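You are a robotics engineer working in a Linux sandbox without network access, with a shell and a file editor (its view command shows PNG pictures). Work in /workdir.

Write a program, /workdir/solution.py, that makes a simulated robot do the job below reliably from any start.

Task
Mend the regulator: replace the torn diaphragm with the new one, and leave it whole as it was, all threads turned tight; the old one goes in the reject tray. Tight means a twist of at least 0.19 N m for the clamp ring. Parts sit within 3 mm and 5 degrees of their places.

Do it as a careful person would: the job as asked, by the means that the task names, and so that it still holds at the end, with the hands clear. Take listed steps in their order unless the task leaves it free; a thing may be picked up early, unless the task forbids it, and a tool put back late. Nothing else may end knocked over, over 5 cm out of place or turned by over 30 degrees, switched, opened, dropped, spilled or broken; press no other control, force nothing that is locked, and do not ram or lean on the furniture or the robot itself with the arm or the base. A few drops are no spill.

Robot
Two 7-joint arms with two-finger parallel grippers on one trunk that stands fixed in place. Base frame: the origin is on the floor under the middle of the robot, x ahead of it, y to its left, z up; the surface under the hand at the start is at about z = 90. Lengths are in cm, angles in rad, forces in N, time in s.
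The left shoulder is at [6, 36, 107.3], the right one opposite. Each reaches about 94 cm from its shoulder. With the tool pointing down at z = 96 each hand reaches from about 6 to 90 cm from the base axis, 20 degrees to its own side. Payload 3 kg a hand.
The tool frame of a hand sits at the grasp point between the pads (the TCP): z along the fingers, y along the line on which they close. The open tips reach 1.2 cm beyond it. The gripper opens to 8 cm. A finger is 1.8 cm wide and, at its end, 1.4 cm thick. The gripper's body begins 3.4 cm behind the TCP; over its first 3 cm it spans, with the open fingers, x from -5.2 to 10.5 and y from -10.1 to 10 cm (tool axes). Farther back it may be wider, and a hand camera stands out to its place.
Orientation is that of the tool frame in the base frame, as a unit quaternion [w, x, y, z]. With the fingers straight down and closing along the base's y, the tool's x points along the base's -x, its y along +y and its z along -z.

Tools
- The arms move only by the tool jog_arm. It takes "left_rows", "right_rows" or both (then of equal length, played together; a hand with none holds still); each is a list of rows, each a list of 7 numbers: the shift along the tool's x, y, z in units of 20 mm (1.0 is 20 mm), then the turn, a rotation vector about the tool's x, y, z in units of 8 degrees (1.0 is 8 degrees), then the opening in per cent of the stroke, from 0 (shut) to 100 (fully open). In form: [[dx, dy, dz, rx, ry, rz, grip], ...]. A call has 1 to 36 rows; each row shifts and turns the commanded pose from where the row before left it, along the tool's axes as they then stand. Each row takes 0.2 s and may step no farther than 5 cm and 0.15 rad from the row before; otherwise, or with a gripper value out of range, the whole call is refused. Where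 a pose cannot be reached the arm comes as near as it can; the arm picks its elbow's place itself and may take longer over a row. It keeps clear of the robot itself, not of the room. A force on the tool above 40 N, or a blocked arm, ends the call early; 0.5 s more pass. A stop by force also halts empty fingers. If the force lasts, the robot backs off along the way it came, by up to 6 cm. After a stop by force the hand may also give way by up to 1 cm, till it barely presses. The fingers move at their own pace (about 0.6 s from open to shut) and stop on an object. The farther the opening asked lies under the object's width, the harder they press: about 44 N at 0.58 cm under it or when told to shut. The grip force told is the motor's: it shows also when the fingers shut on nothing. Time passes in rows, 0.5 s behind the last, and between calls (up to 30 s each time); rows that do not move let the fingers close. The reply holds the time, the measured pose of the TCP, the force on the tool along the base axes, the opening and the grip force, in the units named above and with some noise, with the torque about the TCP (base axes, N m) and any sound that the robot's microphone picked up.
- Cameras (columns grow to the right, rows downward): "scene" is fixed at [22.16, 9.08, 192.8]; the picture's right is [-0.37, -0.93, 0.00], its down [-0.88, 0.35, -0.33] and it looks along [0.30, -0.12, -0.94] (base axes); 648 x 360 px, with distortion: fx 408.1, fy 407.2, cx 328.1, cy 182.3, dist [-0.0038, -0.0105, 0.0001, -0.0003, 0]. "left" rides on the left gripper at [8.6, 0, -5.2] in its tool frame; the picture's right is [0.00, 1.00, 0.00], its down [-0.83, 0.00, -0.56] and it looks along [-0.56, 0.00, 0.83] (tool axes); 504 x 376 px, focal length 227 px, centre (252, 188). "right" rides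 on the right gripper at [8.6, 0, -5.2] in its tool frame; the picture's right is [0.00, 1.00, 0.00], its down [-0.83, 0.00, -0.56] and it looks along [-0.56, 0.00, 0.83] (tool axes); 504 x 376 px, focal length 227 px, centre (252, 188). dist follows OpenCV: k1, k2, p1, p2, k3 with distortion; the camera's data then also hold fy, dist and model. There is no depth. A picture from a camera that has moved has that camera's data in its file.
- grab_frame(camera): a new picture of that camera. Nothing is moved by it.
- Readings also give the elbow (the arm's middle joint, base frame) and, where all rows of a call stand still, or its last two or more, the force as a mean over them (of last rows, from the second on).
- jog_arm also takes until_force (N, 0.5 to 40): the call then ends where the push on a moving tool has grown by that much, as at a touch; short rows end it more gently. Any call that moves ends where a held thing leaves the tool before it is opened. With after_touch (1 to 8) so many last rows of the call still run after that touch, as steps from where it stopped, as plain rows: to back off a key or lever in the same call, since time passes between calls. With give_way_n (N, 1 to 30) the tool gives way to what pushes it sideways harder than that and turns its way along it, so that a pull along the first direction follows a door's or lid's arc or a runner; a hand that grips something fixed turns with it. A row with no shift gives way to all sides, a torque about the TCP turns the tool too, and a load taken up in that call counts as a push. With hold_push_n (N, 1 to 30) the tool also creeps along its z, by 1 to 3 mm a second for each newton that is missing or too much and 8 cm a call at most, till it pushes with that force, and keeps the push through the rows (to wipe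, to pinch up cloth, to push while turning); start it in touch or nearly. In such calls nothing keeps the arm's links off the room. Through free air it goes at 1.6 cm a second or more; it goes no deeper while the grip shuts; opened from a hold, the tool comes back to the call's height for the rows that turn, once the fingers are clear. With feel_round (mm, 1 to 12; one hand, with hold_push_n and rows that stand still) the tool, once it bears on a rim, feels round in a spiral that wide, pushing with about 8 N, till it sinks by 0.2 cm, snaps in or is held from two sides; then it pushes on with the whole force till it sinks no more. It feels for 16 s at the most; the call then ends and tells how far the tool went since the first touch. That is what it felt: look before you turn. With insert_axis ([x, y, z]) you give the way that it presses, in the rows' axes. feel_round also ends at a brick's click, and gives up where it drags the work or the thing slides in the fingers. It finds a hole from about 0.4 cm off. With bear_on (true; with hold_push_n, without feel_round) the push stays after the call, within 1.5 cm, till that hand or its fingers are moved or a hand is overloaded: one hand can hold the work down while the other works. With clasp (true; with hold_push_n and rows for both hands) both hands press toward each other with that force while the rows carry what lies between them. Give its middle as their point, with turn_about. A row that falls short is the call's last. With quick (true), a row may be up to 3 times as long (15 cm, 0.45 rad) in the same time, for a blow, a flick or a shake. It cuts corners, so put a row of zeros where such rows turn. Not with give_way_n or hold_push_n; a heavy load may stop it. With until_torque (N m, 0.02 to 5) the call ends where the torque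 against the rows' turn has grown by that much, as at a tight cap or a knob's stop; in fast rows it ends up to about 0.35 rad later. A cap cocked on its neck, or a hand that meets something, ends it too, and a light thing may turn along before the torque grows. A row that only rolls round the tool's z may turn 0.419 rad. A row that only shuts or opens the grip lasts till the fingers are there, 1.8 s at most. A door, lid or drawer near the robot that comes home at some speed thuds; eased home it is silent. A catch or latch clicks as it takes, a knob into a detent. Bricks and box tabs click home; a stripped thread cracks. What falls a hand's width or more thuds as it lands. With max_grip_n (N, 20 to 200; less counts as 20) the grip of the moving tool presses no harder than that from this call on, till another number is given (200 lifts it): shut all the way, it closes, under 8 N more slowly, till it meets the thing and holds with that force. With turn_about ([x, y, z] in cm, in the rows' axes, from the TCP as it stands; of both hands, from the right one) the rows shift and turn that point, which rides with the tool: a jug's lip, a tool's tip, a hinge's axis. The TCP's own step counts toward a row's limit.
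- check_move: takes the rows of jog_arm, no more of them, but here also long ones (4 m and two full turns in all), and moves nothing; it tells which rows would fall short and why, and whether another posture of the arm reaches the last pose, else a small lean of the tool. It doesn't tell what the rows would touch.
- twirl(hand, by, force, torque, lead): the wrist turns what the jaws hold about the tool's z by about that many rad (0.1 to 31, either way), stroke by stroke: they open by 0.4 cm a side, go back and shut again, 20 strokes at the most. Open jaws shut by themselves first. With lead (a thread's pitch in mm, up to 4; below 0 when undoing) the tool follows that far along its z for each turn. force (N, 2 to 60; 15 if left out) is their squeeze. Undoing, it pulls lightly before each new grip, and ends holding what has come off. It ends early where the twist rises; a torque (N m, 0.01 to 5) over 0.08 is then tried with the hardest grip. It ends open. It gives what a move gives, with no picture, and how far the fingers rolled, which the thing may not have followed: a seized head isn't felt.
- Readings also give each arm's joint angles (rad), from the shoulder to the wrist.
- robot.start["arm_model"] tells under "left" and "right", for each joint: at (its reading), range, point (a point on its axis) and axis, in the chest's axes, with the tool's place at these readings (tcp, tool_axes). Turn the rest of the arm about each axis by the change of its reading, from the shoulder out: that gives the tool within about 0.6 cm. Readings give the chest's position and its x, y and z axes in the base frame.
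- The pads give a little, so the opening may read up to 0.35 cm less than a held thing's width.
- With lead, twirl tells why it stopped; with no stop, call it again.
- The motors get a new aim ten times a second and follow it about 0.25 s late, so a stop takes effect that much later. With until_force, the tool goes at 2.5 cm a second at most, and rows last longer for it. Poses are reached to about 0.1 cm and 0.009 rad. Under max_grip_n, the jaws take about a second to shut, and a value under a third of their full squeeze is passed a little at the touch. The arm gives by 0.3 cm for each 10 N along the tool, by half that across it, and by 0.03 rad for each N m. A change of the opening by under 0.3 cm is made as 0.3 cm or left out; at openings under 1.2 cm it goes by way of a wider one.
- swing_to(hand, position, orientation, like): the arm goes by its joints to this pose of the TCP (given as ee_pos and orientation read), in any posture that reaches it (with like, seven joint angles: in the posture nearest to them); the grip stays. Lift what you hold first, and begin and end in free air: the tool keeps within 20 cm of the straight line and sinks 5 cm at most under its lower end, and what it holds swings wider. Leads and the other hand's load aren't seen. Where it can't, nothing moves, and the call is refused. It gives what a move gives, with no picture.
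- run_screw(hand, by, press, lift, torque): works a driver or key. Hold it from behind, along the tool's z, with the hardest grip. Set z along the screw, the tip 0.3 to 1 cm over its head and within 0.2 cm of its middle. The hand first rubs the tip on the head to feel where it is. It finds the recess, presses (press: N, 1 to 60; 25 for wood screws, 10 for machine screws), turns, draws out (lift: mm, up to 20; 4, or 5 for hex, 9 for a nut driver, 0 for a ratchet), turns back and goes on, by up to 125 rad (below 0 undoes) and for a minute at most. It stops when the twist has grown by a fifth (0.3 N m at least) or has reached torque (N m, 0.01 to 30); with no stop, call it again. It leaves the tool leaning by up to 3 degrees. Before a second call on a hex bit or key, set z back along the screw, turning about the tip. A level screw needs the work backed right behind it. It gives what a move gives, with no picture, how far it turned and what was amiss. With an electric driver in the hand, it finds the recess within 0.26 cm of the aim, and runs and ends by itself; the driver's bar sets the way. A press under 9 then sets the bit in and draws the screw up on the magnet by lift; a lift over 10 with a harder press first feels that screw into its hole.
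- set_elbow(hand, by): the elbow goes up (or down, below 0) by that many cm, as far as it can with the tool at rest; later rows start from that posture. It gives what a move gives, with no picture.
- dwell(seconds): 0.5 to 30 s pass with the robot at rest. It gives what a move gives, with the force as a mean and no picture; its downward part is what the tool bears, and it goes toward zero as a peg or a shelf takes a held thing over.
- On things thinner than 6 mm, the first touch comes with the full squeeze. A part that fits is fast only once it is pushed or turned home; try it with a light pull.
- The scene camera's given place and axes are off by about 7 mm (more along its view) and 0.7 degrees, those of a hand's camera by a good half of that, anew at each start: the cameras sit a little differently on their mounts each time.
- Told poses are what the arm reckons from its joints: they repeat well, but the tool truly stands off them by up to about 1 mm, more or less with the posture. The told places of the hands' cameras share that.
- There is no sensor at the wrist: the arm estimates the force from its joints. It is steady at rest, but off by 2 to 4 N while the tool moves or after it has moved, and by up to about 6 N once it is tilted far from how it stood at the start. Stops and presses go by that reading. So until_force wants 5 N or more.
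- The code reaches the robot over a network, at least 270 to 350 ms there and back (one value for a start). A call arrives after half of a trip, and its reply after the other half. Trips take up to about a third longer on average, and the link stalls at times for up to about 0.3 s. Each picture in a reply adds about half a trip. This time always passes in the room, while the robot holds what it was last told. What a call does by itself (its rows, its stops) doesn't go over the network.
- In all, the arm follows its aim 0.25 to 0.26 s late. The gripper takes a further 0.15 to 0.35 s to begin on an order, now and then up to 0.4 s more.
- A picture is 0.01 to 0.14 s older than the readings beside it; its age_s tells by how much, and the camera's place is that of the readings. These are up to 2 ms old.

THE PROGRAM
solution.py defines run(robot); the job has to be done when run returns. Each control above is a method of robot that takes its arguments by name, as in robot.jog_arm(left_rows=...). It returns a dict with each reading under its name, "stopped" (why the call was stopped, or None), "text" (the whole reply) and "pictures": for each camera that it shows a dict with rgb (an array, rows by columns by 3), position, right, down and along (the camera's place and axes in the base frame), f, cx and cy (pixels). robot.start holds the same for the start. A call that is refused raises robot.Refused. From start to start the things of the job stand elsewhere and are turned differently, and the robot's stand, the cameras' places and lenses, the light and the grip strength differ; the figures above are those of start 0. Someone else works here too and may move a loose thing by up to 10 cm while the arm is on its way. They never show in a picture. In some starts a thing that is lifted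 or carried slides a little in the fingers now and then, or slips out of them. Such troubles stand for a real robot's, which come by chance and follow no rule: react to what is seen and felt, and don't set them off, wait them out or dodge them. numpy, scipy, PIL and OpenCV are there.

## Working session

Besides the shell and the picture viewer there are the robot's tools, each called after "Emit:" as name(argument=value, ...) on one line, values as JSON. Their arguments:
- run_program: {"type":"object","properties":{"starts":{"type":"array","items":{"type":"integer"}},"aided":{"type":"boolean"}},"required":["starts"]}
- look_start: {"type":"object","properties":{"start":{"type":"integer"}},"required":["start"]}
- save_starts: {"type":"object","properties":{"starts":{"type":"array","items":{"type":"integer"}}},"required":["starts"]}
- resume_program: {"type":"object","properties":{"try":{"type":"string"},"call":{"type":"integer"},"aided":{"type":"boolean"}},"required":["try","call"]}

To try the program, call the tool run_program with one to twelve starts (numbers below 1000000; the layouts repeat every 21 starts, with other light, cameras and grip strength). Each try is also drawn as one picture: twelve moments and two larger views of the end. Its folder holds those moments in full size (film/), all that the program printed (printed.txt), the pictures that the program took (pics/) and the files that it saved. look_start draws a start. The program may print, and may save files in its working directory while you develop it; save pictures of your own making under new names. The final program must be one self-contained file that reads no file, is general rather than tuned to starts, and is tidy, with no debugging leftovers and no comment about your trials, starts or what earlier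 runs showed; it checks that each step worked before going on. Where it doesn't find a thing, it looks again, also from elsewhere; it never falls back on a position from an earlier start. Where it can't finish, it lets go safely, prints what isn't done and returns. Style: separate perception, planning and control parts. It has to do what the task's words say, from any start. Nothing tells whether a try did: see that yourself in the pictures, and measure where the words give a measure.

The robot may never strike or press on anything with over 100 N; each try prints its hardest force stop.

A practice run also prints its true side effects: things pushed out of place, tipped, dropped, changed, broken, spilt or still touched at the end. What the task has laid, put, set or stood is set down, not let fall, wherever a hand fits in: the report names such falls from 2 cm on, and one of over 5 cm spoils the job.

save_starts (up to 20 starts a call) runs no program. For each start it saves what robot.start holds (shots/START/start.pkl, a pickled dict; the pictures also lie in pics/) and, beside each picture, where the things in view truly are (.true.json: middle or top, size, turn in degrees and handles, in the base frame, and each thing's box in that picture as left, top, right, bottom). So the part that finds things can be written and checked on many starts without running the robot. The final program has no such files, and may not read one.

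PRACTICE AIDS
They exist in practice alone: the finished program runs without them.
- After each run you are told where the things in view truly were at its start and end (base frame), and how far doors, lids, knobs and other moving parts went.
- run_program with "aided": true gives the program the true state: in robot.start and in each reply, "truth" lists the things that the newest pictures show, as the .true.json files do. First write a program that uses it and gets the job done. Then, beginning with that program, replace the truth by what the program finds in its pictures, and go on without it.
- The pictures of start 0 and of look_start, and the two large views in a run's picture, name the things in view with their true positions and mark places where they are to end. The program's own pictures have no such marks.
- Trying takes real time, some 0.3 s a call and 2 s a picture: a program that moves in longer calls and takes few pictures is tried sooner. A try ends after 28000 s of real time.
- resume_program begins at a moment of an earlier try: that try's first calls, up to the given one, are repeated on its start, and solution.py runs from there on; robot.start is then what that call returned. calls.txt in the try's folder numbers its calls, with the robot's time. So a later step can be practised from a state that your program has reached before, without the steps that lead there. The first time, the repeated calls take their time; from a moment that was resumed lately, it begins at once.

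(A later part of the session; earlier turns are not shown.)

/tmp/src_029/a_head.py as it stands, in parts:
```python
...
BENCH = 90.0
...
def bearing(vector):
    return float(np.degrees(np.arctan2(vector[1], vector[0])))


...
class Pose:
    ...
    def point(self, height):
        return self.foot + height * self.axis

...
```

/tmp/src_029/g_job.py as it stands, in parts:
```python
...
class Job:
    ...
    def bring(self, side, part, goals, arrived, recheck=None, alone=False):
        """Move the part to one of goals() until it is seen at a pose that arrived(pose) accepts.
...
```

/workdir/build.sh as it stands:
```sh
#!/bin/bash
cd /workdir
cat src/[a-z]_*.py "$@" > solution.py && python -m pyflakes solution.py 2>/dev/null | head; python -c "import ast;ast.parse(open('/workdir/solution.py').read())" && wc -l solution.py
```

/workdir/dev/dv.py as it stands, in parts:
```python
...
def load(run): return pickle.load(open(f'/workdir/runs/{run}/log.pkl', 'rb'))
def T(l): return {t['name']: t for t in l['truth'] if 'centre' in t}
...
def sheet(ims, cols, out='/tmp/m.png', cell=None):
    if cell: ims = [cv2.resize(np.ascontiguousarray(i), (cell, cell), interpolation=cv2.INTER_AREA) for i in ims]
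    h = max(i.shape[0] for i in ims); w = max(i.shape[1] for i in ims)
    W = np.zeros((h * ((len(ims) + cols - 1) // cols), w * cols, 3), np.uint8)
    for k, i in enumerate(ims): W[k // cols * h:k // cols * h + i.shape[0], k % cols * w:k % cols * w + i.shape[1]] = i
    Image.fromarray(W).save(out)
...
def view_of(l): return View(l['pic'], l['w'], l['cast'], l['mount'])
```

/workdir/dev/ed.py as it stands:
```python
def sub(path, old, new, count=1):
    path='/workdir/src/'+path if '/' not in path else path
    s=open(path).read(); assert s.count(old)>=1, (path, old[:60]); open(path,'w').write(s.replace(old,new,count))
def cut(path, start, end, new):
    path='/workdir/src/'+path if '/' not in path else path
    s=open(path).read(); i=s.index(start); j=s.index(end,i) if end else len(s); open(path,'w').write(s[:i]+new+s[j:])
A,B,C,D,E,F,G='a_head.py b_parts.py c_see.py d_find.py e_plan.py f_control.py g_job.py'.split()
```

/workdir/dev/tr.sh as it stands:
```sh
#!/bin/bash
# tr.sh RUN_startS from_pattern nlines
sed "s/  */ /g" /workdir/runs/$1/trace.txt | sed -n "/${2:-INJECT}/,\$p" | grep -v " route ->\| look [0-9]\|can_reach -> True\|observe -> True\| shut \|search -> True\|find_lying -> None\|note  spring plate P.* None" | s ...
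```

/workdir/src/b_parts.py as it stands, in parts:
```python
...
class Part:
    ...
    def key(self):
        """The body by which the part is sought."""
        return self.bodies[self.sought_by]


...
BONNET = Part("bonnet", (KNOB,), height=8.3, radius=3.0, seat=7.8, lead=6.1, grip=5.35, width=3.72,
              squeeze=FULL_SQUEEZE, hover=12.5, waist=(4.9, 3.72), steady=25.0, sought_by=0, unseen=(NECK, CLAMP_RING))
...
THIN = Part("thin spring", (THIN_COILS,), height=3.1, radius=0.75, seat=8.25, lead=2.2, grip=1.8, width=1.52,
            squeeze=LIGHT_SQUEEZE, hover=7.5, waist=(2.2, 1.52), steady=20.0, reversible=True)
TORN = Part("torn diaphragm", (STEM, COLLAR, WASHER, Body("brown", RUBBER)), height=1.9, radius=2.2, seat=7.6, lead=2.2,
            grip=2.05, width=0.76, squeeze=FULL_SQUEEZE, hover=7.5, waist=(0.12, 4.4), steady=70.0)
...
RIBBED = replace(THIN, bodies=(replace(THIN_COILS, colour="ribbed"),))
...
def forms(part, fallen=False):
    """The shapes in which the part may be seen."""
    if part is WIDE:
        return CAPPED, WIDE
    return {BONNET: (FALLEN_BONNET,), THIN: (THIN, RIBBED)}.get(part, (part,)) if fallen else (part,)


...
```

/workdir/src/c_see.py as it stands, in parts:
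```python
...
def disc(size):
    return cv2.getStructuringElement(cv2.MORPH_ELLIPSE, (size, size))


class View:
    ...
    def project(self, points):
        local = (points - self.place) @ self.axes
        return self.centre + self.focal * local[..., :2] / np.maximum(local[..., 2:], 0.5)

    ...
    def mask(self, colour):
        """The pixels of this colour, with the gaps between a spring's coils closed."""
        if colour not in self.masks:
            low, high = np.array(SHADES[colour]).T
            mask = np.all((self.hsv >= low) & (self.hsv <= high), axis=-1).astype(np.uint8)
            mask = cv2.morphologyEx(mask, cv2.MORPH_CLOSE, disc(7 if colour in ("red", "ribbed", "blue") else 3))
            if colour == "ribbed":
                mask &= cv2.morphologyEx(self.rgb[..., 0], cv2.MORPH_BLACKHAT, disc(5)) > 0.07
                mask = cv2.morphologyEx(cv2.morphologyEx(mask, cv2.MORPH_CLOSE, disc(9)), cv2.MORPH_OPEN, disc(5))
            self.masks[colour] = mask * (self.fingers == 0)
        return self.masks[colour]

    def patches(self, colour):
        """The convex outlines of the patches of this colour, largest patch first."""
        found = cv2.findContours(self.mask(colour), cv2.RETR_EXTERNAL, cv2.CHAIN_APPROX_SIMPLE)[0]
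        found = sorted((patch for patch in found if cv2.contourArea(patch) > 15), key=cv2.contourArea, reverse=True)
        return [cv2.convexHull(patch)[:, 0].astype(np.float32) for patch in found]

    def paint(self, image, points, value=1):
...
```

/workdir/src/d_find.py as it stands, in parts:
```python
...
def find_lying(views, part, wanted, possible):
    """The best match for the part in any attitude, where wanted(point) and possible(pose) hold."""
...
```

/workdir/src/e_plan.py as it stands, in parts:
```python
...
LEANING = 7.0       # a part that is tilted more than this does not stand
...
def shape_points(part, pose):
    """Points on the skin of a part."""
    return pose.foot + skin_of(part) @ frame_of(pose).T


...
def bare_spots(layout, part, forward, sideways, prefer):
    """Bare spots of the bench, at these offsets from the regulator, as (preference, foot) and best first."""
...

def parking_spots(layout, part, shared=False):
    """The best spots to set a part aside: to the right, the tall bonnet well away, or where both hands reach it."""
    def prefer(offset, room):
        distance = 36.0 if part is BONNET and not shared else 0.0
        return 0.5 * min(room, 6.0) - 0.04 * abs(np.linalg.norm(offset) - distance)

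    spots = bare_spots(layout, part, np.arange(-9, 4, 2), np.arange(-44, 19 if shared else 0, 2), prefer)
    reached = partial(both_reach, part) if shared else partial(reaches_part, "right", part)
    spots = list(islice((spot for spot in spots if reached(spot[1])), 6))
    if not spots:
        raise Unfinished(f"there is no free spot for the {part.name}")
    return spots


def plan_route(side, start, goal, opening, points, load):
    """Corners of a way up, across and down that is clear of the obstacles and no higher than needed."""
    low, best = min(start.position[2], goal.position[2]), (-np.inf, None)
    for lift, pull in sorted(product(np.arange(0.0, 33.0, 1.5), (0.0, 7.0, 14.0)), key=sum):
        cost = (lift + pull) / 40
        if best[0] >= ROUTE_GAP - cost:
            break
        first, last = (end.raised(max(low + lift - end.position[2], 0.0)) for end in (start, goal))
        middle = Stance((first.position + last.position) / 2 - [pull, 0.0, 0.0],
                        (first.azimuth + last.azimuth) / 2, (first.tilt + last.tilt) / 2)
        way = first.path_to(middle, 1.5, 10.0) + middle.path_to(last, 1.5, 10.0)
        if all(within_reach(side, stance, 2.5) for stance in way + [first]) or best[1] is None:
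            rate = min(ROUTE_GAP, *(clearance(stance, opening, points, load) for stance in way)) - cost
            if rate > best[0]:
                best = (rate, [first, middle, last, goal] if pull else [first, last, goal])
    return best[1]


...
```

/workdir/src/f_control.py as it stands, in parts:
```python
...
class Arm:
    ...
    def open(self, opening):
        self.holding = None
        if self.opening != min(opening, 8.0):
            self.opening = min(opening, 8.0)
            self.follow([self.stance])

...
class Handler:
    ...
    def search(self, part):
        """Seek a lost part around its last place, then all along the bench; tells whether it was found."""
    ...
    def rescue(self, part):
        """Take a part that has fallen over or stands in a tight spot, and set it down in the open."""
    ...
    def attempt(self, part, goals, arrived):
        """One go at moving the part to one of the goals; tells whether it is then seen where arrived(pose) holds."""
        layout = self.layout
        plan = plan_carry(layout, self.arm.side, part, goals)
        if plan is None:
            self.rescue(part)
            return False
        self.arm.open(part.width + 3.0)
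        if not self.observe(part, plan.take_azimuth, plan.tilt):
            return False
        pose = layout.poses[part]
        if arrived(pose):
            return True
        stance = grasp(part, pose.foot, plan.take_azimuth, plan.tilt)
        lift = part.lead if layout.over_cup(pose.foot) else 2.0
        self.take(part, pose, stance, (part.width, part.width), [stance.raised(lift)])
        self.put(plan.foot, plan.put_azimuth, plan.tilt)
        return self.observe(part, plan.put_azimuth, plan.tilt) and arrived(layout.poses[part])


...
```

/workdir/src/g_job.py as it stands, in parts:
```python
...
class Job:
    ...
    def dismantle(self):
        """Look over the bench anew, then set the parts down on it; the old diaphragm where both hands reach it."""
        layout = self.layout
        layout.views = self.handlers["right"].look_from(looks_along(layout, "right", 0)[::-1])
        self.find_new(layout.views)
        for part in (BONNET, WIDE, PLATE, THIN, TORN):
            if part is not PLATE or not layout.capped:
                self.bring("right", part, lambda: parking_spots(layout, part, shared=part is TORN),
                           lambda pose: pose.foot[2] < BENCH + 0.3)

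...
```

Emit:
run_program(starts=[44,54,55,56,57,58,59,60,61,62], aided=true)

```text
start 44: the program ran to its end; ended at 1364 s after 695 calls; force stops 0; side effects: none; picture: runs/030_start44/film.png
truly, at the start (base frame, cm): new diaphragm middle [64.4, -12.2, 90.9], turned 167.0 degrees; regulator bonnet middle [60.0, 2.0, 102.0], turned -90.0 degrees; clamp ring middle [60.0, 2.0, 98.4], turned -90.0 degrees; reject tray top [53.0, 27.0, 90.4], turned -90.0 degrees; reject tray middle [53.0, 27.0, 91.5], turned -90.0 degrees; leaflet middle [80.7, -23.3, 103.3], turned -91.0 degrees; nitrogen bottle valve wheel middle [100.0, -13.0, 130.4], turned to 0.0 degrees (shut 0.0, open 180.0); cylinder piston middle [71.0, 39.0, 91.5], turned -90.0 degrees
truly, at the end (base frame, cm): regulator bonnet middle [60.1, 2.0, 102.0], turned -80.0 degrees; clamp ring middle [60.0, 2.0, 98.4], turned -83.0 degrees; torn diaphragm middle [52.8, 26.8, 91.3], turned -77.0 degrees; reject tray top [53.0, 27.0, 90.4], turned -90.0 degrees; reject tray middle [53.0, 27.0, 91.5], turned -90.0 degrees; cylinder piston middle [71.0, 39.0, 91.5], turned -90.0 degrees; brass test block middle [70.0, 50.0, 91.8], turned -110.0 degrees
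truly, parts that move: nitrogen bottle valve wheel turns from 0 (shut) to 180 (open) degrees: 0 at the start, 0 to 0 on the way, 0 at the end; first cupboard right door turns from 0 (shut) to 100 (open) degrees: 0 at the start, 0 to 0 on the way, 0 at the end; height gauge slider slides from 0 (shut) to 129 (open) mm: 0 at the start, 0 to 0 on the way, 0 at the end; first cupboard left door turns from 0 (shut) to 100 (open) degrees: 0 at the start, 0 to 0 on the way, 0 at the end
Trying again: injected drop.
Trying again: injected drop.
Trying again: the part slipped out of the jaws.
The regulator is mended.

start 54: the program ran to its end; ended at 897 s after 509 calls; force stops 0; side effects: none; picture: runs/030_start54/film.png
truly, at the start (base frame, cm): new diaphragm middle [59.1, -19.9, 90.9], turned 86.0 degrees; regulator bonnet middle [60.0, -3.0, 102.0], turned -90.0 degrees; clamp ring middle [60.0, -3.0, 98.4], turned -90.0 degrees; reject tray top [53.0, 22.0, 90.4], turned -90.0 degrees; reject tray middle [53.0, 22.0, 91.5], turned -90.0 degrees; height gauge slider middle [95.1, 30.0, 112.7], slid to 0.0 (shut 0.0, open 12.9); cylinder piston middle [71.0, 34.0, 91.5], turned -90.0 degrees; brass test block middle [70.0, 45.0, 91.8], turned -110.0 degrees
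truly, at the end (base frame, cm): new diaphragm middle [60.0, -3.0, 98.5], turned 76.0 degrees; thin spring middle [59.9, -3.1, 99.8], turned -89.0 degrees; wide spring middle [74.9, 27.8, 91.4], turned 145.0 degrees; spring plate middle [65.1, 34.3, 91.0], turned 123.0 degrees; regulator bonnet middle [59.3, -40.2, 94.1], turned -92.0 degrees; clamp ring middle [59.3, -40.2, 90.7], turned -48.0 degrees; torn diaphragm middle [53.0, 9.0, 90.9], turned -178.0 degrees; reject tray top [52.8, 22.0, 90.4], turned -91.0 degrees; reject tray middle [52.8, 22.0, 91.5], turned -91.0 degrees; brass test block middle [70.0, 45.0, 91.8], turned -110.0 degrees; cylinder piston middle [71.1, 34.0, 91.5], turned -90.0 degrees
truly, parts that move: height gauge slider slides from 0 (shut) to 129 (open) mm: 0 at the start, 0 to 0 on the way, 0 at the end; first cupboard right door turns from 0 (shut) to 100 (open) degrees: 0 at the start, 0 to 0 on the way, 0 at the end; first cupboard left door turns from 0 (shut) to 100 (open) degrees: 0 at the start, 0 to 0 on the way, 0 at the end; coil tester armature slides from 0 (shut) to 10 (open) mm: -0 at the start, -0 to -0 on the way, -0 at the end; coil tester selector turns from 0 (shut) to 120 (open) degrees: 0 at the start, 0 to 0 on the way, 0 at the end
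Trying again: injected drop.
Trying again: injected drop.
Stopped: the wide spring is nowhere to be seen. Not done: fitting the new diaphragm and the other parts; tightening the clamp ring; putting the torn diaphragm in the reject tray.

start 55: the program ran to its end; ended at 1031 s after 523 calls; force stops 0; side effects: none; picture: runs/030_start55/film.png
truly, at the start (base frame, cm): new diaphragm middle [59.0, -17.6, 90.9], turned -38.0 degrees; regulator bonnet middle [70.0, -3.0, 102.0], turned -90.0 degrees; clamp ring middle [70.0, -3.0, 98.4], turned -90.0 degrees; reject tray top [63.0, 22.0, 90.4], turned -90.0 degrees
truly, at the end (base frame, cm): regulator bonnet middle [70.0, -2.9, 102.0], turned -91.0 degrees; clamp ring middle [70.0, -3.0, 98.4], turned 20.0 degrees; torn diaphragm middle [62.9, 21.9, 91.3], turned -128.0 degrees; reject tray top [63.0, 22.0, 90.4], turned -90.0 degrees; reject tray middle [63.0, 22.0, 91.5], turned -90.0 degrees
truly, parts that move: first cupboard right door turns from 0 (shut) to 100 (open) degrees: 0 at the start, 0 to 0 on the way, 0 at the end; height gauge slider slides from 0 (shut) to 129 (open) mm: 0 at the start, 0 to 0 on the way, 0 at the end; first cupboard left door turns from 0 (shut) to 100 (open) degrees: 0 at the start, 0 to 0 on the way, 0 at the end
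Trying again: injected drop.
The regulator is mended.

start 56: the program ran to its end; ended at 982 s after 550 calls; force stops 0; side effects: none; picture: runs/030_start56/film.png
truly, at the start (base frame, cm): new diaphragm middle [56.3, -23.3, 90.9], turned -58.0 degrees; regulator bonnet middle [60.0, -3.0, 102.0], turned -90.0 degrees; clamp ring middle [60.0, -3.0, 98.4], turned -90.0 degrees; reject tray top [53.0, 22.0, 90.4], turned -90.0 degrees; height gauge slider middle [95.1, 30.0, 112.7], slid to 0.0 (shut 0.0, open 12.9); cylinder piston middle [71.0, 34.0, 91.5], turned -90.0 degrees; reject tray middle [53.0, 22.0, 91.5], turned -90.0 degrees; brass test block middle [70.0, 45.0, 91.8], turned -110.0 degrees; aluminium test block middle [71.0, 53.0, 92.0], turned -78.0 degrees
truly, at the end (base frame, cm): new diaphragm middle [56.3, -23.3, 90.9], turned -58.0 degrees; thin spring middle [51.9, 12.9, 91.6], turned 31.0 degrees; wide spring middle [51.0, -17.0, 91.7], turned -100.0 degrees; spring plate middle [51.0, -17.0, 93.8], turned -100.0 degrees; regulator bonnet middle [59.0, -39.0, 94.1], turned -89.0 degrees; clamp ring middle [59.0, -39.0, 90.7], turned -55.0 degrees; torn diaphragm middle [60.0, -3.0, 98.5], turned -90.0 degrees; reject tray top [53.0, 22.0, 90.4], turned -90.0 degrees; reject tray middle [53.0, 22.0, 91.5], turned -90.0 degrees; brass test block middle [70.0, 45.0, 91.8], turned -110.0 degrees; cylinder piston middle [71.0, 34.0, 91.5], turned -90.0 degrees
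truly, parts that move: height gauge slider slides from 0 (shut) to 129 (open) mm: 0 at the start, 0 to 0 on the way, 0 at the end; first cupboard right door turns from 0 (shut) to 100 (open) degrees: 0 at the start, 0 to 0 on the way, 0 at the end; coil tester armature slides from 0 (shut) to 10 (open) mm: -0 at the start, -0 to -0 on the way, -0 at the end; coil tester selector turns from 0 (shut) to 120 (open) degrees: -0 at the start, -0 to -0 on the way, -0 at the end
Trying again: injected drop.
Trying again: the right arm fell short.
Trying again: the right arm fell short.
Stopped: the thin spring is nowhere to be seen. Not done: taking the regulator apart; fitting the new diaphragm and the other parts; tightening the clamp ring; putting the torn diaphragm in the reject tray.

start 57: the program ran to its end; ended at 1443 s after 726 calls; force stops 0; side effects: none; picture: runs/030_start57/film.png
truly, at the start (base frame, cm): new diaphragm middle [59.4, -17.5, 90.9], turned 19.0 degrees; regulator bonnet middle [65.0, -3.0, 102.0], turned -90.0 degrees; clamp ring middle [65.0, -3.0, 98.4], turned -90.0 degrees; reject tray top [58.0, 22.0, 90.4], turned -90.0 degrees; reject tray middle [58.0, 22.0, 91.5], turned -90.0 degrees
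truly, at the end (base frame, cm): regulator bonnet middle [65.0, -3.0, 102.0], turned -90.0 degrees; clamp ring middle [65.0, -3.0, 98.4], turned 21.0 degrees; torn diaphragm middle [57.9, 22.0, 91.3], turned -138.0 degrees; reject tray top [58.0, 22.0, 90.4], turned -90.0 degrees; reject tray middle [58.0, 22.0, 91.5], turned -90.0 degrees
truly, parts that move: nitrogen bottle valve wheel turns from 0 (shut) to 180 (open) degrees: 0 at the start, 0 to 0 on the way, 0 at the end; height gauge slider slides from 0 (shut) to 129 (open) mm: 0 at the start, 0 to 0 on the way, 0 at the end; coil tester armature slides from 0 (shut) to 10 (open) mm: -0 at the start, -0 to -0 on the way, -0 at the end; coil tester button slides from 0 (shut) to 5 (open) mm: -0 at the start, -0 to -0 on the way, -0 at the end; first cupboard right door turns from 0 (shut) to 100 (open) degrees: 0 at the start, 0 to 0 on the way, 0 at the end; first cupboard left door turns from 0 (shut) to 100 (open) degrees: 0 at the start, 0 to 0 on the way, 0 at the end
Trying again: injected drop.
Trying again: the part slipped out of the jaws.
The regulator is mended.

start 58: the program ran to its end; ended at 1278 s after 655 calls; force stops 0; side effects: none; picture: runs/030_start58/film.png
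truly, at the start (base frame, cm): new diaphragm middle [66.4, -20.7, 90.9], turned -110.0 degrees; regulator bonnet middle [70.0, 7.0, 102.0], turned -90.0 degrees; clamp ring middle [70.0, 7.0, 98.4], turned -90.0 degrees; reject tray top [63.0, 32.0, 90.4], turned -90.0 degrees; reject tray middle [63.0, 32.0, 91.5], turned -90.0 degrees
truly, at the end (base frame, cm): regulator bonnet middle [70.1, 7.0, 102.0], turned -93.0 degrees; clamp ring middle [70.0, 7.0, 98.4], turned -50.0 degrees; torn diaphragm middle [62.9, 31.8, 91.3], turned -10.0 degrees; reject tray top [63.0, 32.0, 90.4], turned -90.0 degrees; reject tray middle [63.0, 32.0, 91.5], turned -90.0 degrees
truly, parts that move: nitrogen bottle valve wheel turns from 0 (shut) to 180 (open) degrees: 0 at the start, 0 to 0 on the way, 0 at the end; first cupboard right door turns from 0 (shut) to 100 (open) degrees: 0 at the start, 0 to 0 on the way, 0 at the end; first cupboard left door turns from 0 (shut) to 100 (open) degrees: 0 at the start, 0 to 0 on the way, 0 at the end; height gauge slider slides from 0 (shut) to 129 (open) mm: 0 at the start, 0 to 0 on the way, 0 at the end
Trying again: injected drop.
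Trying again: injected drop.
The regulator is mended.

start 59: the program ran to its end; ended at 683 s after 363 calls; force stops 0; side effects: none; picture: runs/030_start59/film.png
truly, at the start (base frame, cm): new diaphragm middle [66.8, -21.3, 90.9], turned 13.0 degrees; regulator bonnet middle [75.0, -8.0, 102.0], turned -90.0 degrees; clamp ring middle [75.0, -8.0, 98.4], turned -90.0 degrees; reject tray top [68.0, 17.0, 90.4], turned -90.0 degrees; reject tray middle [68.0, 17.0, 91.5], turned -90.0 degrees
truly, at the end (base frame, cm): new diaphragm middle [66.8, -21.3, 90.9], turned 13.0 degrees; thin spring middle [75.0, -8.0, 99.8], turned -90.0 degrees; wide spring middle [66.9, -34.1, 91.7], turned -120.0 degrees; spring plate middle [83.5, -40.9, 91.4], turned -71.0 degrees; regulator bonnet middle [74.0, -44.0, 94.1], turned -90.0 degrees; clamp ring middle [74.0, -44.0, 90.7], turned -70.0 degrees; torn diaphragm middle [75.0, -8.0, 98.5], turned -90.0 degrees; reject tray top [68.0, 17.0, 90.4], turned -90.0 degrees
truly, parts that move: first cupboard right door turns from 0 (shut) to 100 (open) degrees: 0 at the start, 0 to 0 on the way, 0 at the end; height gauge slider slides from 0 (shut) to 129 (open) mm: 0 at the start, 0 to 0 on the way, 0 at the end; coil tester armature slides from 0 (shut) to 10 (open) mm: -0 at the start, -0 to -0 on the way, -0 at the end; coil tester selector turns from 0 (shut) to 120 (open) degrees: 0 at the start, 0 to 0 on the way, 0 at the end
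Trying again: injected drop.
Stopped: the spring plate is out of reach. Not done: taking the regulator apart; fitting the new diaphragm and the other parts; tightening the clamp ring; putting the torn diaphragm in the reject tray.

start 60: the program ran to its end; ended at 1528 s after 853 calls; force stops 0; side effects: none; picture: runs/030_start60/film.png
truly, at the start (base frame, cm): new diaphragm middle [65.9, -18.2, 90.9], turned -108.0 degrees; regulator bonnet middle [70.0, -3.0, 102.0], turned -90.0 degrees; clamp ring middle [70.0, -3.0, 98.4], turned -90.0 degrees; reject tray top [63.0, 22.0, 90.4], turned -90.0 degrees; reject tray middle [63.0, 22.0, 91.5], turned -90.0 degrees
truly, at the end (base frame, cm): new diaphragm middle [75.2, -14.3, 90.9], turned -109.0 degrees; thin spring middle [62.0, -34.8, 91.6], turned -34.0 degrees; wide spring middle [73.1, -33.0, 91.7], turned -120.0 degrees; spring plate middle [73.1, -33.0, 93.8], turned -120.0 degrees; regulator bonnet middle [61.9, -23.1, 94.1], turned -79.0 degrees; clamp ring middle [61.9, -23.1, 90.7], turned -38.0 degrees; torn diaphragm middle [62.1, -47.0, 90.9], turned -30.0 degrees; reject tray top [63.0, 22.0, 90.4], turned -90.0 degrees; reject tray middle [63.0, 22.0, 91.5], turned -90.0 degrees
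truly, parts that move: first cupboard right door turns from 0 (shut) to 100 (open) degrees: 0 at the start, 0 to 0 on the way, 0 at the end
Trying again: the bonnet has shifted in the jaws.
Trying again: injected drop.
Trying again: the part slipped out of the jaws.
Stopped: the torn diaphragm would not go where it belongs. Not done: taking the regulator apart; fitting the new diaphragm and the other parts; tightening the clamp ring; putting the torn diaphragm in the reject tray.

start 61: the program ran to its end; ended at 1764 s after 889 calls; force stops 0; side effects: none; picture: runs/030_start61/film.png
truly, at the start (base frame, cm): new diaphragm middle [70.5, -23.5, 90.9], turned -97.0 degrees; regulator bonnet middle [70.0, -3.0, 102.0], turned -90.0 degrees; clamp ring middle [70.0, -3.0, 98.4], turned -90.0 degrees; reject tray top [63.0, 22.0, 90.4], turned -90.0 degrees; leaflet middle [89.4, -23.4, 103.3], turned -101.0 degrees
truly, at the end (base frame, cm): regulator bonnet middle [70.0, -3.0, 102.0], turned -92.0 degrees; clamp ring middle [70.0, -3.0, 98.4], turned 24.0 degrees; torn diaphragm middle [62.8, 22.0, 91.3], turned 127.0 degrees; reject tray top [63.0, 22.0, 90.4], turned -90.0 degrees; reject tray middle [63.0, 22.0, 91.5], turned -90.0 degrees
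truly, parts that move: first cupboard right door turns from 0 (shut) to 100 (open) degrees: 0 at the start, 0 to 0 on the way, 0 at the end; height gauge slider slides from 0 (shut) to 129 (open) mm: 0 at the start, 0 to 0 on the way, 0 at the end
Trying again: injected drop.
Trying again: injected drop.
Trying again: the part slipped out of the jaws.
Trying again: the part slipped out of the jaws.
Trying again: the part slipped out of the jaws.
The regulator is mended.

start 62: the program ran to its end; ended at 1379 s after 718 calls; force stops 0; side effects: none; picture: runs/030_start62/film.png
truly, at the start (base frame, cm): new diaphragm middle [62.5, -24.7, 90.9], turned 150.0 degrees; regulator bonnet middle [70.0, -3.0, 102.0], turned -90.0 degrees; clamp ring middle [70.0, -3.0, 98.4], turned -90.0 degrees; reject tray top [63.0, 22.0, 90.4], turned -90.0 degrees; reject tray middle [63.0, 22.0, 91.5], turned -90.0 degrees; cylinder piston middle [81.0, 34.0, 91.5], turned -90.0 degrees; brass test block middle [80.0, 45.0, 91.8], turned -110.0 degrees; height gauge slider middle [105.1, 30.0, 112.7], slid to 0.0 (shut 0.0, open 12.9)
truly, at the end (base frame, cm): regulator bonnet middle [70.0, -3.0, 102.0], turned -125.0 degrees; clamp ring middle [70.0, -3.0, 98.4], turned -81.0 degrees; torn diaphragm middle [62.7, 21.0, 91.3], turned -162.0 degrees; reject tray top [63.0, 22.0, 90.4], turned -90.0 degrees; reject tray middle [63.0, 22.0, 91.5], turned -90.0 degrees
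truly, parts that move: height gauge slider slides from 0 (shut) to 129 (open) mm: 0 at the start, 0 to 0 on the way, 0 at the end; first cupboard right door turns from 0 (shut) to 100 (open) degrees: 0 at the start, 0 to 0 on the way, 0 at the end; first cupboard left door turns from 0 (shut) to 100 (open) degrees: 0 at the start, 0 to 0 on the way, 0 at the end
Trying again: the jaws missed the new diaphragm.
Trying again: injected drop.
Trying again: the bonnet has shifted in the jaws.
Trying again: injected drop.
The regulator is mended.
```

```bash
cd /workdir; dev/tr.sh 030_start56 INJECT 50 190; echo; sed "s/  */ /g" runs/030_start60/trace.txt | sed -n '/bring right torn/,$p' | grep -v "route ->\|look [0-9]\|can_reach -> True\|search -> True\|observe -> True" | sed 's/ spring//g; s/ diaphragm//g; s/\[ /[/g; s/ \]/]/g' | cut -c1-170 | head -60
```

```text
 443.5 INJECT ('thin', 'out', ('tray', -1, -9.5), 90, -50, 5)
 454.1 recover 
 454.1 note thin P([51.77 9.79 99.73] t50 b90) True
 459.1 search thin
 462.8 !! search Setback the right arm fell short
 462.8 recover 
 464.1 search thin
 466.0 !! search Setback the right arm fell short
 466.0 recover 
 467.4 search thin
 467.4 can_reach -> False
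 476.4 find_lying -> Sight(thin P([52.13 14. 91.52] t23 b-109) L0.57 true [51.9, 12.9] z90.0 t180)
 491.3 find_lying -> Sight(thin P([51.74 13.18 92.94] t173 b137) L0.40 true [51.9, 12.9] z90.0 t180)
 511.0 find_lying -> Sight(thin P([52.56 15.1 90.43] t38 b-118) L0.69)
 527.4 find_lying -> Sight(thin P([52.21 14.4 91.15] t112 b71) L0.55 true [51.9, 12.9] z90.0 t180)
 586.6 find_lying -> Sight(thin P([51.94 13.67 93.33] t162 b-71) L0.76 true [51.9, 12.9] z90.0 t180)
 603.1 find_lying -> Sight(thin P([52.65 12.85 90.16] t24 b166) L0.50 true [51.9, 12.9] z90.0 t180)
 603.1 find_lying -> Sight(thin P([51.49 15.75 91.83] t117 b-76) L0.70 true [51.9, 12.9] z90.0 t180)
 618.4 find_lying -> Sight(thin P([51.4 16.5 90.] t86 b-78) L0.67 true [51.9, 12.9] z90.0 t180)
 633.4 search -> False
 640.4 search thin
 706.7 find_lying -> Sight(thin P([52.26 14.52 91.] t26 b-105) L0.63 true [51.9, 12.9] z90.0 t180)
 722.4 find_lying -> Sight(thin P([51.88 14. 92.75] t128 b-82) L0.46 true [51.9, 12.9] z90.0 t180)
 722.4 search -> False
 727.6 search thin
 742.6 find_lying -> Sight(thin P([52.13 14.09 91.54] t23 b-93) L0.57 true [51.9, 12.9] z90.0 t180)
 757.7 find_lying -> Sight(thin P([52.03 13.39 92.86] t176 b91) L0.45 true [51.9, 12.9] z90.0 t180)
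 757.7 find_lying -> Sight(thin P([48.76 22.54 89.89] t90 b109) L0.39 true [51.9, 12.9] z90.0 t180)
 777.5 find_lying -> Sight(thin P([52.5 14.72 90.39] t32 b-119) L0.75 true [51.9, 12.9] z90.0 t180)
 793.8 find_lying -> Sight(thin P([52.51 13.29 89.94] t15 b-173) L0.44 true [51.9, 12.9] z90.0 t180)
 793.8 find_lying -> Sight(thin P([53.89 16.95 89.82] t76 b-125) L0.54 true [51.9, 12.9] z90.0 t180)
 853.1 find_lying -> Sight(thin P([51.94 15.1 92.16] t119 b-87) L0.78 true [51.9, 12.9] z90.0 t180)
 869.8 find_lying -> Sight(thin P([52.52 13.1 89.83] t9 b154) L0.51 true [51.9, 12.9] z90.0 t180)
 869.8 search -> False
 876.9 search thin
 890.3 find_lying -> Sight(thin P([51.99 13.02 93.81] t179 b-23) L0.87 true [51.9, 12.9] z90.0 t180)
 905.2 find_lying -> Sight(thin P([52.19 12.4 89.76] t14 b131) L0.39 true [51.9, 12.9] z90.0 t180)
 956.9 find_lying -> Sight(thin P([52.01 13.77 92.78] t158 b83) L0.66 true [51.9, 12.9] z90.0 t180)
 972.8 find_lying -> Sight(thin P([52.23 11.76 89.56] t21 b100) L0.50 true [51.9, 12.9] z90.0 t180)
 972.8 search -> False
 978.1 !! bring Unfinished the thin is nowhere to be seen

 668.6 bring right torn 
 668.6 plan_carry -> None
 668.6 rescue torn
 668.6 plan_rescues Resc(r-0.1 S([70. -2.96 99.65] az0 t-5) w0.8 put-4)
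 675.1 take torn P([69.96 -2.96 97.6] t0 b0) S([70. -2.96 99.65] az0 t-5) [0.76 0.76] [S([70. -2.96 100.45] az0 t-5) S([70.43 -2.96 104.63] az0 t-5)]
 679.9 PEEK before [('new', [75.2, -14.3, 90.9], 0), ('torn', [69.9, -2.9, 98.5], 0)]
 681.8 shut 0.8
 681.8 PEEK after [('new', [75.2, -14.3, 90.9], 0), ('torn', [69.9, -2.9, 98.6], 0)]
 685.6 lay_down -4
 697.2 note torn P([62.27 -47.02 90.27] t1 b170) True
 700.6 search torn
 715.0 find_lying -> Sight(torn P([62.16 -46.96 90.17] t3 b175) L0.86 true [62.2, -47.0] z90.0 t0)
 729.2 find_lying -> Sight(torn P([62.18 -46.97 90.01] t2 b172) L0.90 true [62.2, -47.0] z90.0 t0)
 729.2 note torn P([62.18 -46.97 90.] t0 b0) False
 729.2 plan_carry -> None
 729.2 rescue torn
 729.2 plan_rescues Resc(r0.7 S([62.21 -46.98 92.05] az-15 t-5) w0.8 put-4)
 735.0 take torn P([62.18 -46.97 90.] t0 b0) S([62.21 -46.98 92.05] az-15 t-5) [0.76 0.76] [S([62.21 -46.98 92.85] az-15 t-5) S([62.63 -47.09 97.03] az-15 t-5)]
 739.8 PEEK before [('new', [75.2, -14.3, 90.9], 0), ('thin', [62.0, -34.8, 91.6], 180), ('wide', [73.1, -33.0, 91.7], 0), ('torn', [62.2, -47.0, 90.9], 0)]
 741.8 shut 0.8
 741.8 PEEK after [('new', [75.2, -14.3, 90.9], 0), ('thin', [62.0, -34.8, 91.6], 180), ('wide', [73.1, -33.0, 91.7], 0), ('torn', [62.2, -47.0, 91.0], 0)]
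 745.7 lay_down -4
 752.8 STOP stopped in row 17 (right hand): the force on the tool changed by as much as was asked; the commanded [62.06, -46.98, 92.4] [0.1, -1.2, 0.1] 0.76
 752.8 note torn P([62. -46.98 90.3] t1 b155) True
 756.0 search torn
 770.4 find_lying -> Sight(torn P([61.96 -46.95 90.16] t2 b168) L0.87 true [62.0, -47.0] z90.0 t0)
 784.8 find_lying -> Sight(torn P([61.96 -46.94 90.03] t2 b171) L0.91 true [62.0, -47.0] z90.0 t0)
 784.8 note torn P([61.96 -46.94 90.] t0 b0) False
 784.8 plan_carry -> None
 784.8 rescue torn
 784.8 plan_rescues Resc(r0.7 S([61.99 -46.95 92.05] az-15 t-5) w0.8 put-4)
 790.6 take torn P([61.96 -46.94 90.] t0 b0) S([61.99 -46.95 92.05] az-15 t-5) [0.76 0.76] [S([61.99 -46.95 92.85] az-15 t-5) S([62.42 -47.07 97.03] az-15 t-5)]
 795.2 PEEK before [('new', [75.2, -14.3, 90.9], 0), ('thin', [62.0, -34.8, 91.6], 180), ('wide', [73.1, -33.0, 91.7], 0), ('torn', [62.0, -47.0, 90.9], 0)]
 797.1 shut 0.76
 797.1 PEEK after [('new', [75.2, -14.3, 90.9], 0), ('thin', [62.0, -34.8, 91.6], 180), ('wide', [73.1, -33.0, 91.7], 0), ('torn', [62.0, -47.0, 91.0], 0)]
 800.9 lay_down -4
 807.5 note torn P([62. -47. 90.18] t1 b152) True
 811.0 search torn
 825.0 find_lying -> Sight(torn P([62.04 -46.97 90.16] t3 b179) L0.86 true [62.1, -47.0] z90.0 t0)
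 839.3 find_lying -> Sight(torn P([62.01 -46.97 90.05] t2 b162) L0.90 true [62.1, -47.0] z90.0 t0)
 839.3 note torn P([62.01 -46.97 90.] t0 b0) False
 839.3 plan_carry -> None
 839.3 rescue torn
 839.3 plan_rescues Resc(r0.7 S([62.04 -46.98 92.05] az-15 t-5) w0.8 put-4)
 845.1 take torn P([62.01 -46.97 90.] t0 b0) S([62.04 -46.98 92.05] az-15 t-5) [0.76 0.76] [S([62.04 -46.98 92.85] az-15 t-5) S([62.46 -47.09 97.03] az-15 t-5)]
 849.9 PEEK before [('new', [75.2, -14.3, 90.9], 0), ('thin', [62.0, -34.8, 91.6], 180), ('wide', [73.1, -33.0, 91.7], 0), ('torn', [62.1, -47.0, 90.9], 0)]
 851.8 shut 0.76
 851.8 PEEK after [('new', [75.2, -14.3, 90.9], 0), ('thin', [62.0, -34.8, 91.6], 180), ('wide', [73.1, -33.0, 91.7], 0), ('torn', [62.1, -47.0, 91.0], 0)]
 855.7 lay_down -4
 862.5 note torn P([62. -46.96 90.] t1 b162) True
 865.5 search torn
 879.7 find_lying -> Sight(torn P([62.04 -46.94 90.15] t3 b178) L0.87 true [62.1, -47.0] z90.0 t0)
 893.9 find_lying -> Sight(torn P([62.02 -46.94 90.06] t2 b174) L0.91 true [62.1, -47.0] z90.0 t0)
 893.9 note torn P([62.01 -46.94 90.] t0 b0) False
 893.9 plan_carry -> None
 893.9 rescue torn
 893.9 plan_rescues Resc(r0.7 S([62.05 -46.95 92.05] az-15 t-5) w0.8 put-4)
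 899.8 take torn P([62.01 -46.94 90.] t0 b0) S([62.05 -46.95 92.05] az-15 t-5) [0.76 0.76] [S([62.05 -46.95 92.85] az-15 t-5) S([62.47 -47.06 97.03] az-15 t-5)]
 904.4 PEEK before [('new', [75.2, -14.3, 90.9], 0), ('thin', [62.0, -34.8, 91.6], 180), ('wide', [73.1, -33.0, 91.7], 0), ('torn', [62.1, -47.0, 90.9], 0)]
 906.1 shut 0.76
```

```bash
cd /workdir; grep -h PEEK runs/030_start44/trace.txt | sed 's/  */ /g' | cut -c1-200 | head -20; dev/tr.sh 030_start59 INJECT 40 150 | grep -v PEEK | tail -14
```

```text
 514.7 PEEK before [('new diaphragm', [64.5, -12.3, 90.9], 0), ('thin spring', [53.0, -20.0, 91.6], 0), ('wide spring', [51.0, -12.0, 91.7], 0), ('spring plate', [51.0, -12.0, 93.8], 0), ('torn diaphr
 517.1 PEEK after [('new diaphragm', [64.5, -12.3, 90.9], 0), ('thin spring', [53.0, -20.0, 91.6], 0), ('wide spring', [51.0, -12.0, 91.7], 0), ('spring plate', [51.0, -12.0, 93.8], 0), ('torn diaphra
 581.9 PEEK before [('new diaphragm', [64.5, -12.3, 90.9], 0), ('torn diaphragm', [47.7, -41.7, 90.9], 140)]
 584.4 PEEK after [('new diaphragm', [64.5, -12.3, 90.9], 0), ('torn diaphragm', [47.8, -41.7, 90.9], 140)]
 760.3 PEEK before [('new diaphragm', [60.1, 2.0, 98.5], 0), ('thin spring', [59.4, -19.3, 90.8], 90), ('wide spring', [51.0, -12.0, 91.7], 0), ('spring plate', [51.0, -12.0, 93.8], 0)]
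 762.8 PEEK after [('new diaphragm', [60.1, 2.0, 98.5], 0), ('thin spring', [59.5, -19.2, 90.8], 90), ('wide spring', [51.0, -12.0, 91.7], 0), ('spring plate', [51.0, -12.0, 93.8], 0)]
 573.7 plan_carry -> Carry(r6.0 t0 -20->0 [73.97 -28.02 90.])
 577.5 observe wide -20 0
 581.5 note wide P([66.87 -34.15 90.] t0 b0) False
 581.5 bring right plate 
 581.5 plan_carry -> None
 581.5 rescue plate
 581.5 !! rescue Beyond the plate is out of reach
 586.9 bring left plate 
 586.9 search plate
 605.3 find_lying -> Sight(spring plate P([83.56 -40.51 90.46] t30 b-82) L0.54 true [83.5, -40.9] z89.6 t90)
 637.8 find_lying -> Sight(spring plate P([78.03 -10.66 91.41] t101 b-86) L0.37 true [83.5, -40.9] z89.6 t90)
 637.8 search -> False
 642.6 search plate
 657.2 find_lying -> Sight(spring plate P([84.47 -40.6 91.41] t90 b-161) L0.84 true [83.5, -40.9] z89.6 t90)
```

```bash
cd /workdir/dev; cat > e31.py <<'E'
from ed import *
cut(C, '''            mask = np.all((self.hsv >= low)''', '''    def patches''', '''            mask = np.all((self.hsv >= low) & (self.hsv <= high), axis=-1).astype(np.uint8)
            mask = cv2.morphologyEx(mask, cv2.MORPH_CLOSE, disc(7 if colour in ("red", "ribbed", "blue") else 3))
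            self.masks[colour] = (self.without_tray(mask) if colour == "ribbed" else mask) * (self.fingers == 0)
        return self.masks[colour]

    def without_tray(self, red):
        """Of the red pixels, those of narrow patches and those with the fine light and dark of coils."""
        width = int(2.6 * self.focal / (self.place[2] - BENCH)) | 1
        broad = cv2.dilate(cv2.morphologyEx(red, cv2.MORPH_OPEN, disc(width)), disc(3))
        grooves = cv2.morphologyEx(self.rgb[..., 0], cv2.MORPH_BLACKHAT, disc(5)) > 0.07
        kept = cv2.morphologyEx(red & (grooves | (broad == 0)), cv2.MORPH_CLOSE, disc(9))
        return cv2.morphologyEx(kept, cv2.MORPH_OPEN, disc(5))

''')
E
python e31.py; cat > t24.py <<'E'
from dv import *
L=load('030_start56')
idx=[i for i,l in enumerate(L) if l['t']>470 and 'thin spring' in T(l)]
groups=[]
import re
tr=open('../runs/030_start56/trace.txt').read().split('\n')
cur=[]
for line in tr:
    m=re.search(r'look (\d+)',line)
    if m: cur.append(int(m[1]))
    if 'find_lying' in line and cur:
        groups.append(cur[-5:]); cur=[]
    if 'search thin' in line: cur=[]
ims=[]
for g in groups[:14]:
    views=[view_of(L[i]) for i in g]
    out=[]
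    for form in forms(THIN,True):
        s=find_lying(views,form,lambda p:np.linalg.norm(p[:2]-[52,13])<5,lambda p:-.9<shape_points(THIN,p)[:,2].min()-90<1.3)
        out.append(s and '%s t%.0f L%.2f'%(s.pose.point(1.55),s.pose.tilt,s.likeness))
    print(g,out)
    if len(ims)<24:
      for v,i in list(zip(views,g))[:3]:
        c=v.project(np.array([51.9,12.9,91.5])).astype(int); c=np.clip(c,0,500)
        for img in (L[i]['pic']['rgb'], np.dstack([v.mask('red')*255,v.mask('ribbed')*255,v.mask('ribbed')*255])):
            pad=cv2.copyMakeBorder(img,100,300,100,100,cv2.BORDER_CONSTANT)
            ims.append(cv2.resize(pad[c[1]+100-45:c[1]+100+45,c[0]+100-45:c[0]+100+45],None,fx=2,fy=2,interpolation=cv2.INTER_NEAREST))
sheet(ims,6)
L=load('030_start55')
print([ (i,l['t']) for i,l in enumerate(L) if 440<l['t']<480])
for idx in ((33,34,35),(36,37,38)):
    views=[view_of(L[i]) for i in idx]; t=T(L[idx[0]])['thin spring']; print(t['centre'],t['tilt'])
    for form in forms(THIN,True):
        s=find_lying(views,form,lambda p:np.linalg.norm(p[:2]-[65,22])<14,lambda p:True)
        print(idx,form.key.colour,s and (s.pose.point(1.55),s.pose.tilt,bearing(s.pose.axis),s.likeness))
E
python t24.py
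```

```text
[18, 19, 20, 21, 22] [None, None]
[23, 24, 25] [None, None]
[30, 31, 32, 33, 34] [None, '[52.   13.24 91.65] t170 L0.88']
[35, 36, 37] [None, '[51.98 12.99 91.65] t180 L0.94']
[38, 39, 40, 41, 42] [None, '[51.96 13.15 91.66] t11 L0.83']
[43, 44, 45] [None, '[51.95 12.98 91.7 ] t179 L0.94']
[46, 47, 48] [None, '[51.96 12.98 91.7 ] t179 L0.94']
[49, 50, 51, 52, 53] [None, '[51.94 13.   92.01] t175 L0.80']
[54, 55, 56, 57, 58] [None, '[51.98 13.21 91.77] t12 L0.87']
[59, 60, 61] [None, '[51.99 12.98 91.63] t179 L0.92']
[62, 63, 64] [None, '[52.01 12.96 91.54] t1 L0.92']
[65, 66, 67] [None, '[51.99 12.97 91.63] t180 L0.95']
[68, 69, 70] [None, '[52.06 13.02 92.05] t0 L0.88']
[71, 72, 73, 74] [None, '[52.12 13.06 91.63] t173 L0.85']
[(33, 453.9), (34, 458.1), (35, 462.3), (36, 468.4), (37, 472.6), (38, 476.8)]
[64.3, 21.5, 91.2] 90
(33, 34, 35) red None
(33, 34, 35) ribbed (array([64.32, 21.51, 91.35]), 72.87320894152893, -122.62729052951478, 0.833836090299523)
[64.3, 21.5, 91.2] 90
(36, 37, 38) red None
(36, 37, 38) ribbed (array([64.37, 21.69, 91.23]), 78.36281583930409, -123.1049309213553, 0.828970203917613)
```

View /tmp/m.png

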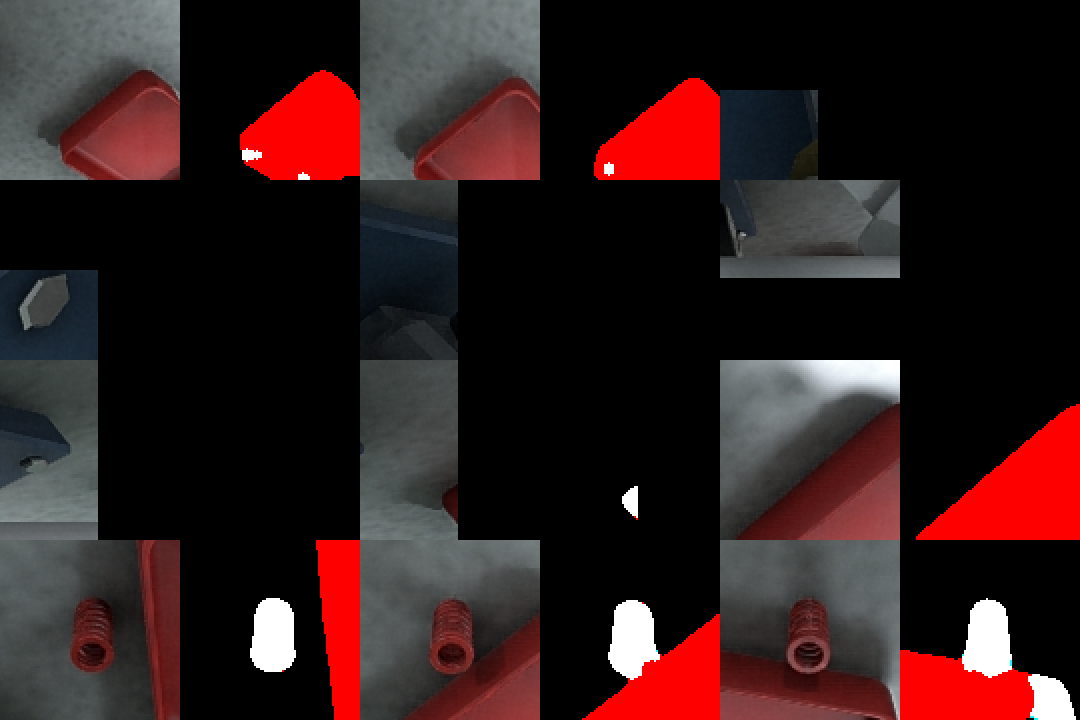

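```bash
cd /workdir/dev; cat > t25.py <<'E'
from dv import *
import re
for run,thin,tray in (('029_start55',[65.1,22.6],[63,22]),('030_start56',[51.9,12.9],[53,22]),('030_start54',[59.9,-3.1],[53,22])):
    L=load(run); groups=[]; cur=[]
    for line in open(f'../runs/{run}/trace.txt'):
        m=re.search(r'look (\d+)',line)
        if m: cur.append(int(m[1]))
        if 'find_lying' in line and cur: groups.append(cur[-5:]); cur=[]
        if re.search(r'search [a-z]',line): cur=[]
    out=[]
    for g in groups:
        views=[view_of(L[i]) for i in g]
        s=find_lying(views,RIBBED,lambda p:np.linalg.norm(p[:2]-thin)>3 and np.linalg.norm(p[:2]-tray)<14,lambda p:-.9<shape_points(THIN,p)[:,2].min()-90<1.3)
        if s: out.append('%s %s L%.2f'%(len(g),s.pose.point(1.55).round(1),s.likeness))
    print(run,len(groups),out)
E
python t25.py
```

```text
029_start55 18 ['4 [67.6 25.1 92.9] L0.74', '4 [68.6 26.9 90.5] L0.53']
030_start56 31 ['5 [57.4 23.5 91.6] L0.47', '5 [51.6 14.7 90.2] L0.72', '3 [48.2 24.  89.9] L0.39', '3 [48.  23.2 92.2] L0.50']
030_start54 20 ['5 [47.8 20.1 91.5] L0.70']
```

```bash
cd /workdir/dev; cat > e32.py <<'E'
from ed import *
cut(E, 'def parking_spots(', 'def plan_route', '''def parking_spots(layout, part, shared=False):
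    """The best spots to set a part aside: to the right, the tall bonnet well away, or where both hands reach it."""
    def prefer(offset, room):
        distance = 36.0 if part is BONNET and not shared else 0.0
        return 0.5 * min(room, 6.0) - 0.04 * abs(np.linalg.norm(offset) - distance)

    spots = bare_spots(layout, part, np.arange(-9, 4, 2), np.arange(-44, 19 if shared else 0, 2), prefer)
    reached = partial(both_reach, part) if shared else partial(reaches_part, "right", part)
    return list(islice((spot for spot in spots if reached(spot[1])), 6))


def waiting_spots(layout, part):
    """Where a part that comes out may wait; the torn diaphragm best where the left hand can fetch it."""
    spots = parking_spots(layout, part)
    if part is TORN:
        return parking_spots(layout, part, shared=True) + [(preference - 8.0, foot) for preference, foot in spots]
    return spots


''')
sub(G, '''                self.bring("right", part, lambda: parking_spots(layout, part, shared=part is TORN),
                           lambda pose: pose.foot[2] < BENCH + 0.3)''', '''                self.bring("right", part, partial(waiting_spots, layout, part), lambda pose: pose.foot[2] < BENCH + 0.3)''')
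sub(G, '''"""Look over the bench anew, then set the parts down on it; the old diaphragm where both hands reach it."""''', '''"""Look over the bench anew, then set the parts down on it."""''')
sub(F, '''        if plan is None:
            self.rescue(part)
            return False
''', '''        if plan is None:
            if layout.poses[part].tilt < LEANING and arrived(layout.poses[part]):
                return True
            self.rescue(part)
            return False
''')
E
python e32.py; cd ..; grep -n "goals\[0\]" src/*.py
```

```text
src/e_plan.py:209:        if any(plan.rate > goals[0][0] + 3.0 - tilt / 20 for plan in plans):
```

```bash
cd /workdir; ./build.sh dev/harness.py
```

```text
1769 solution.py
```

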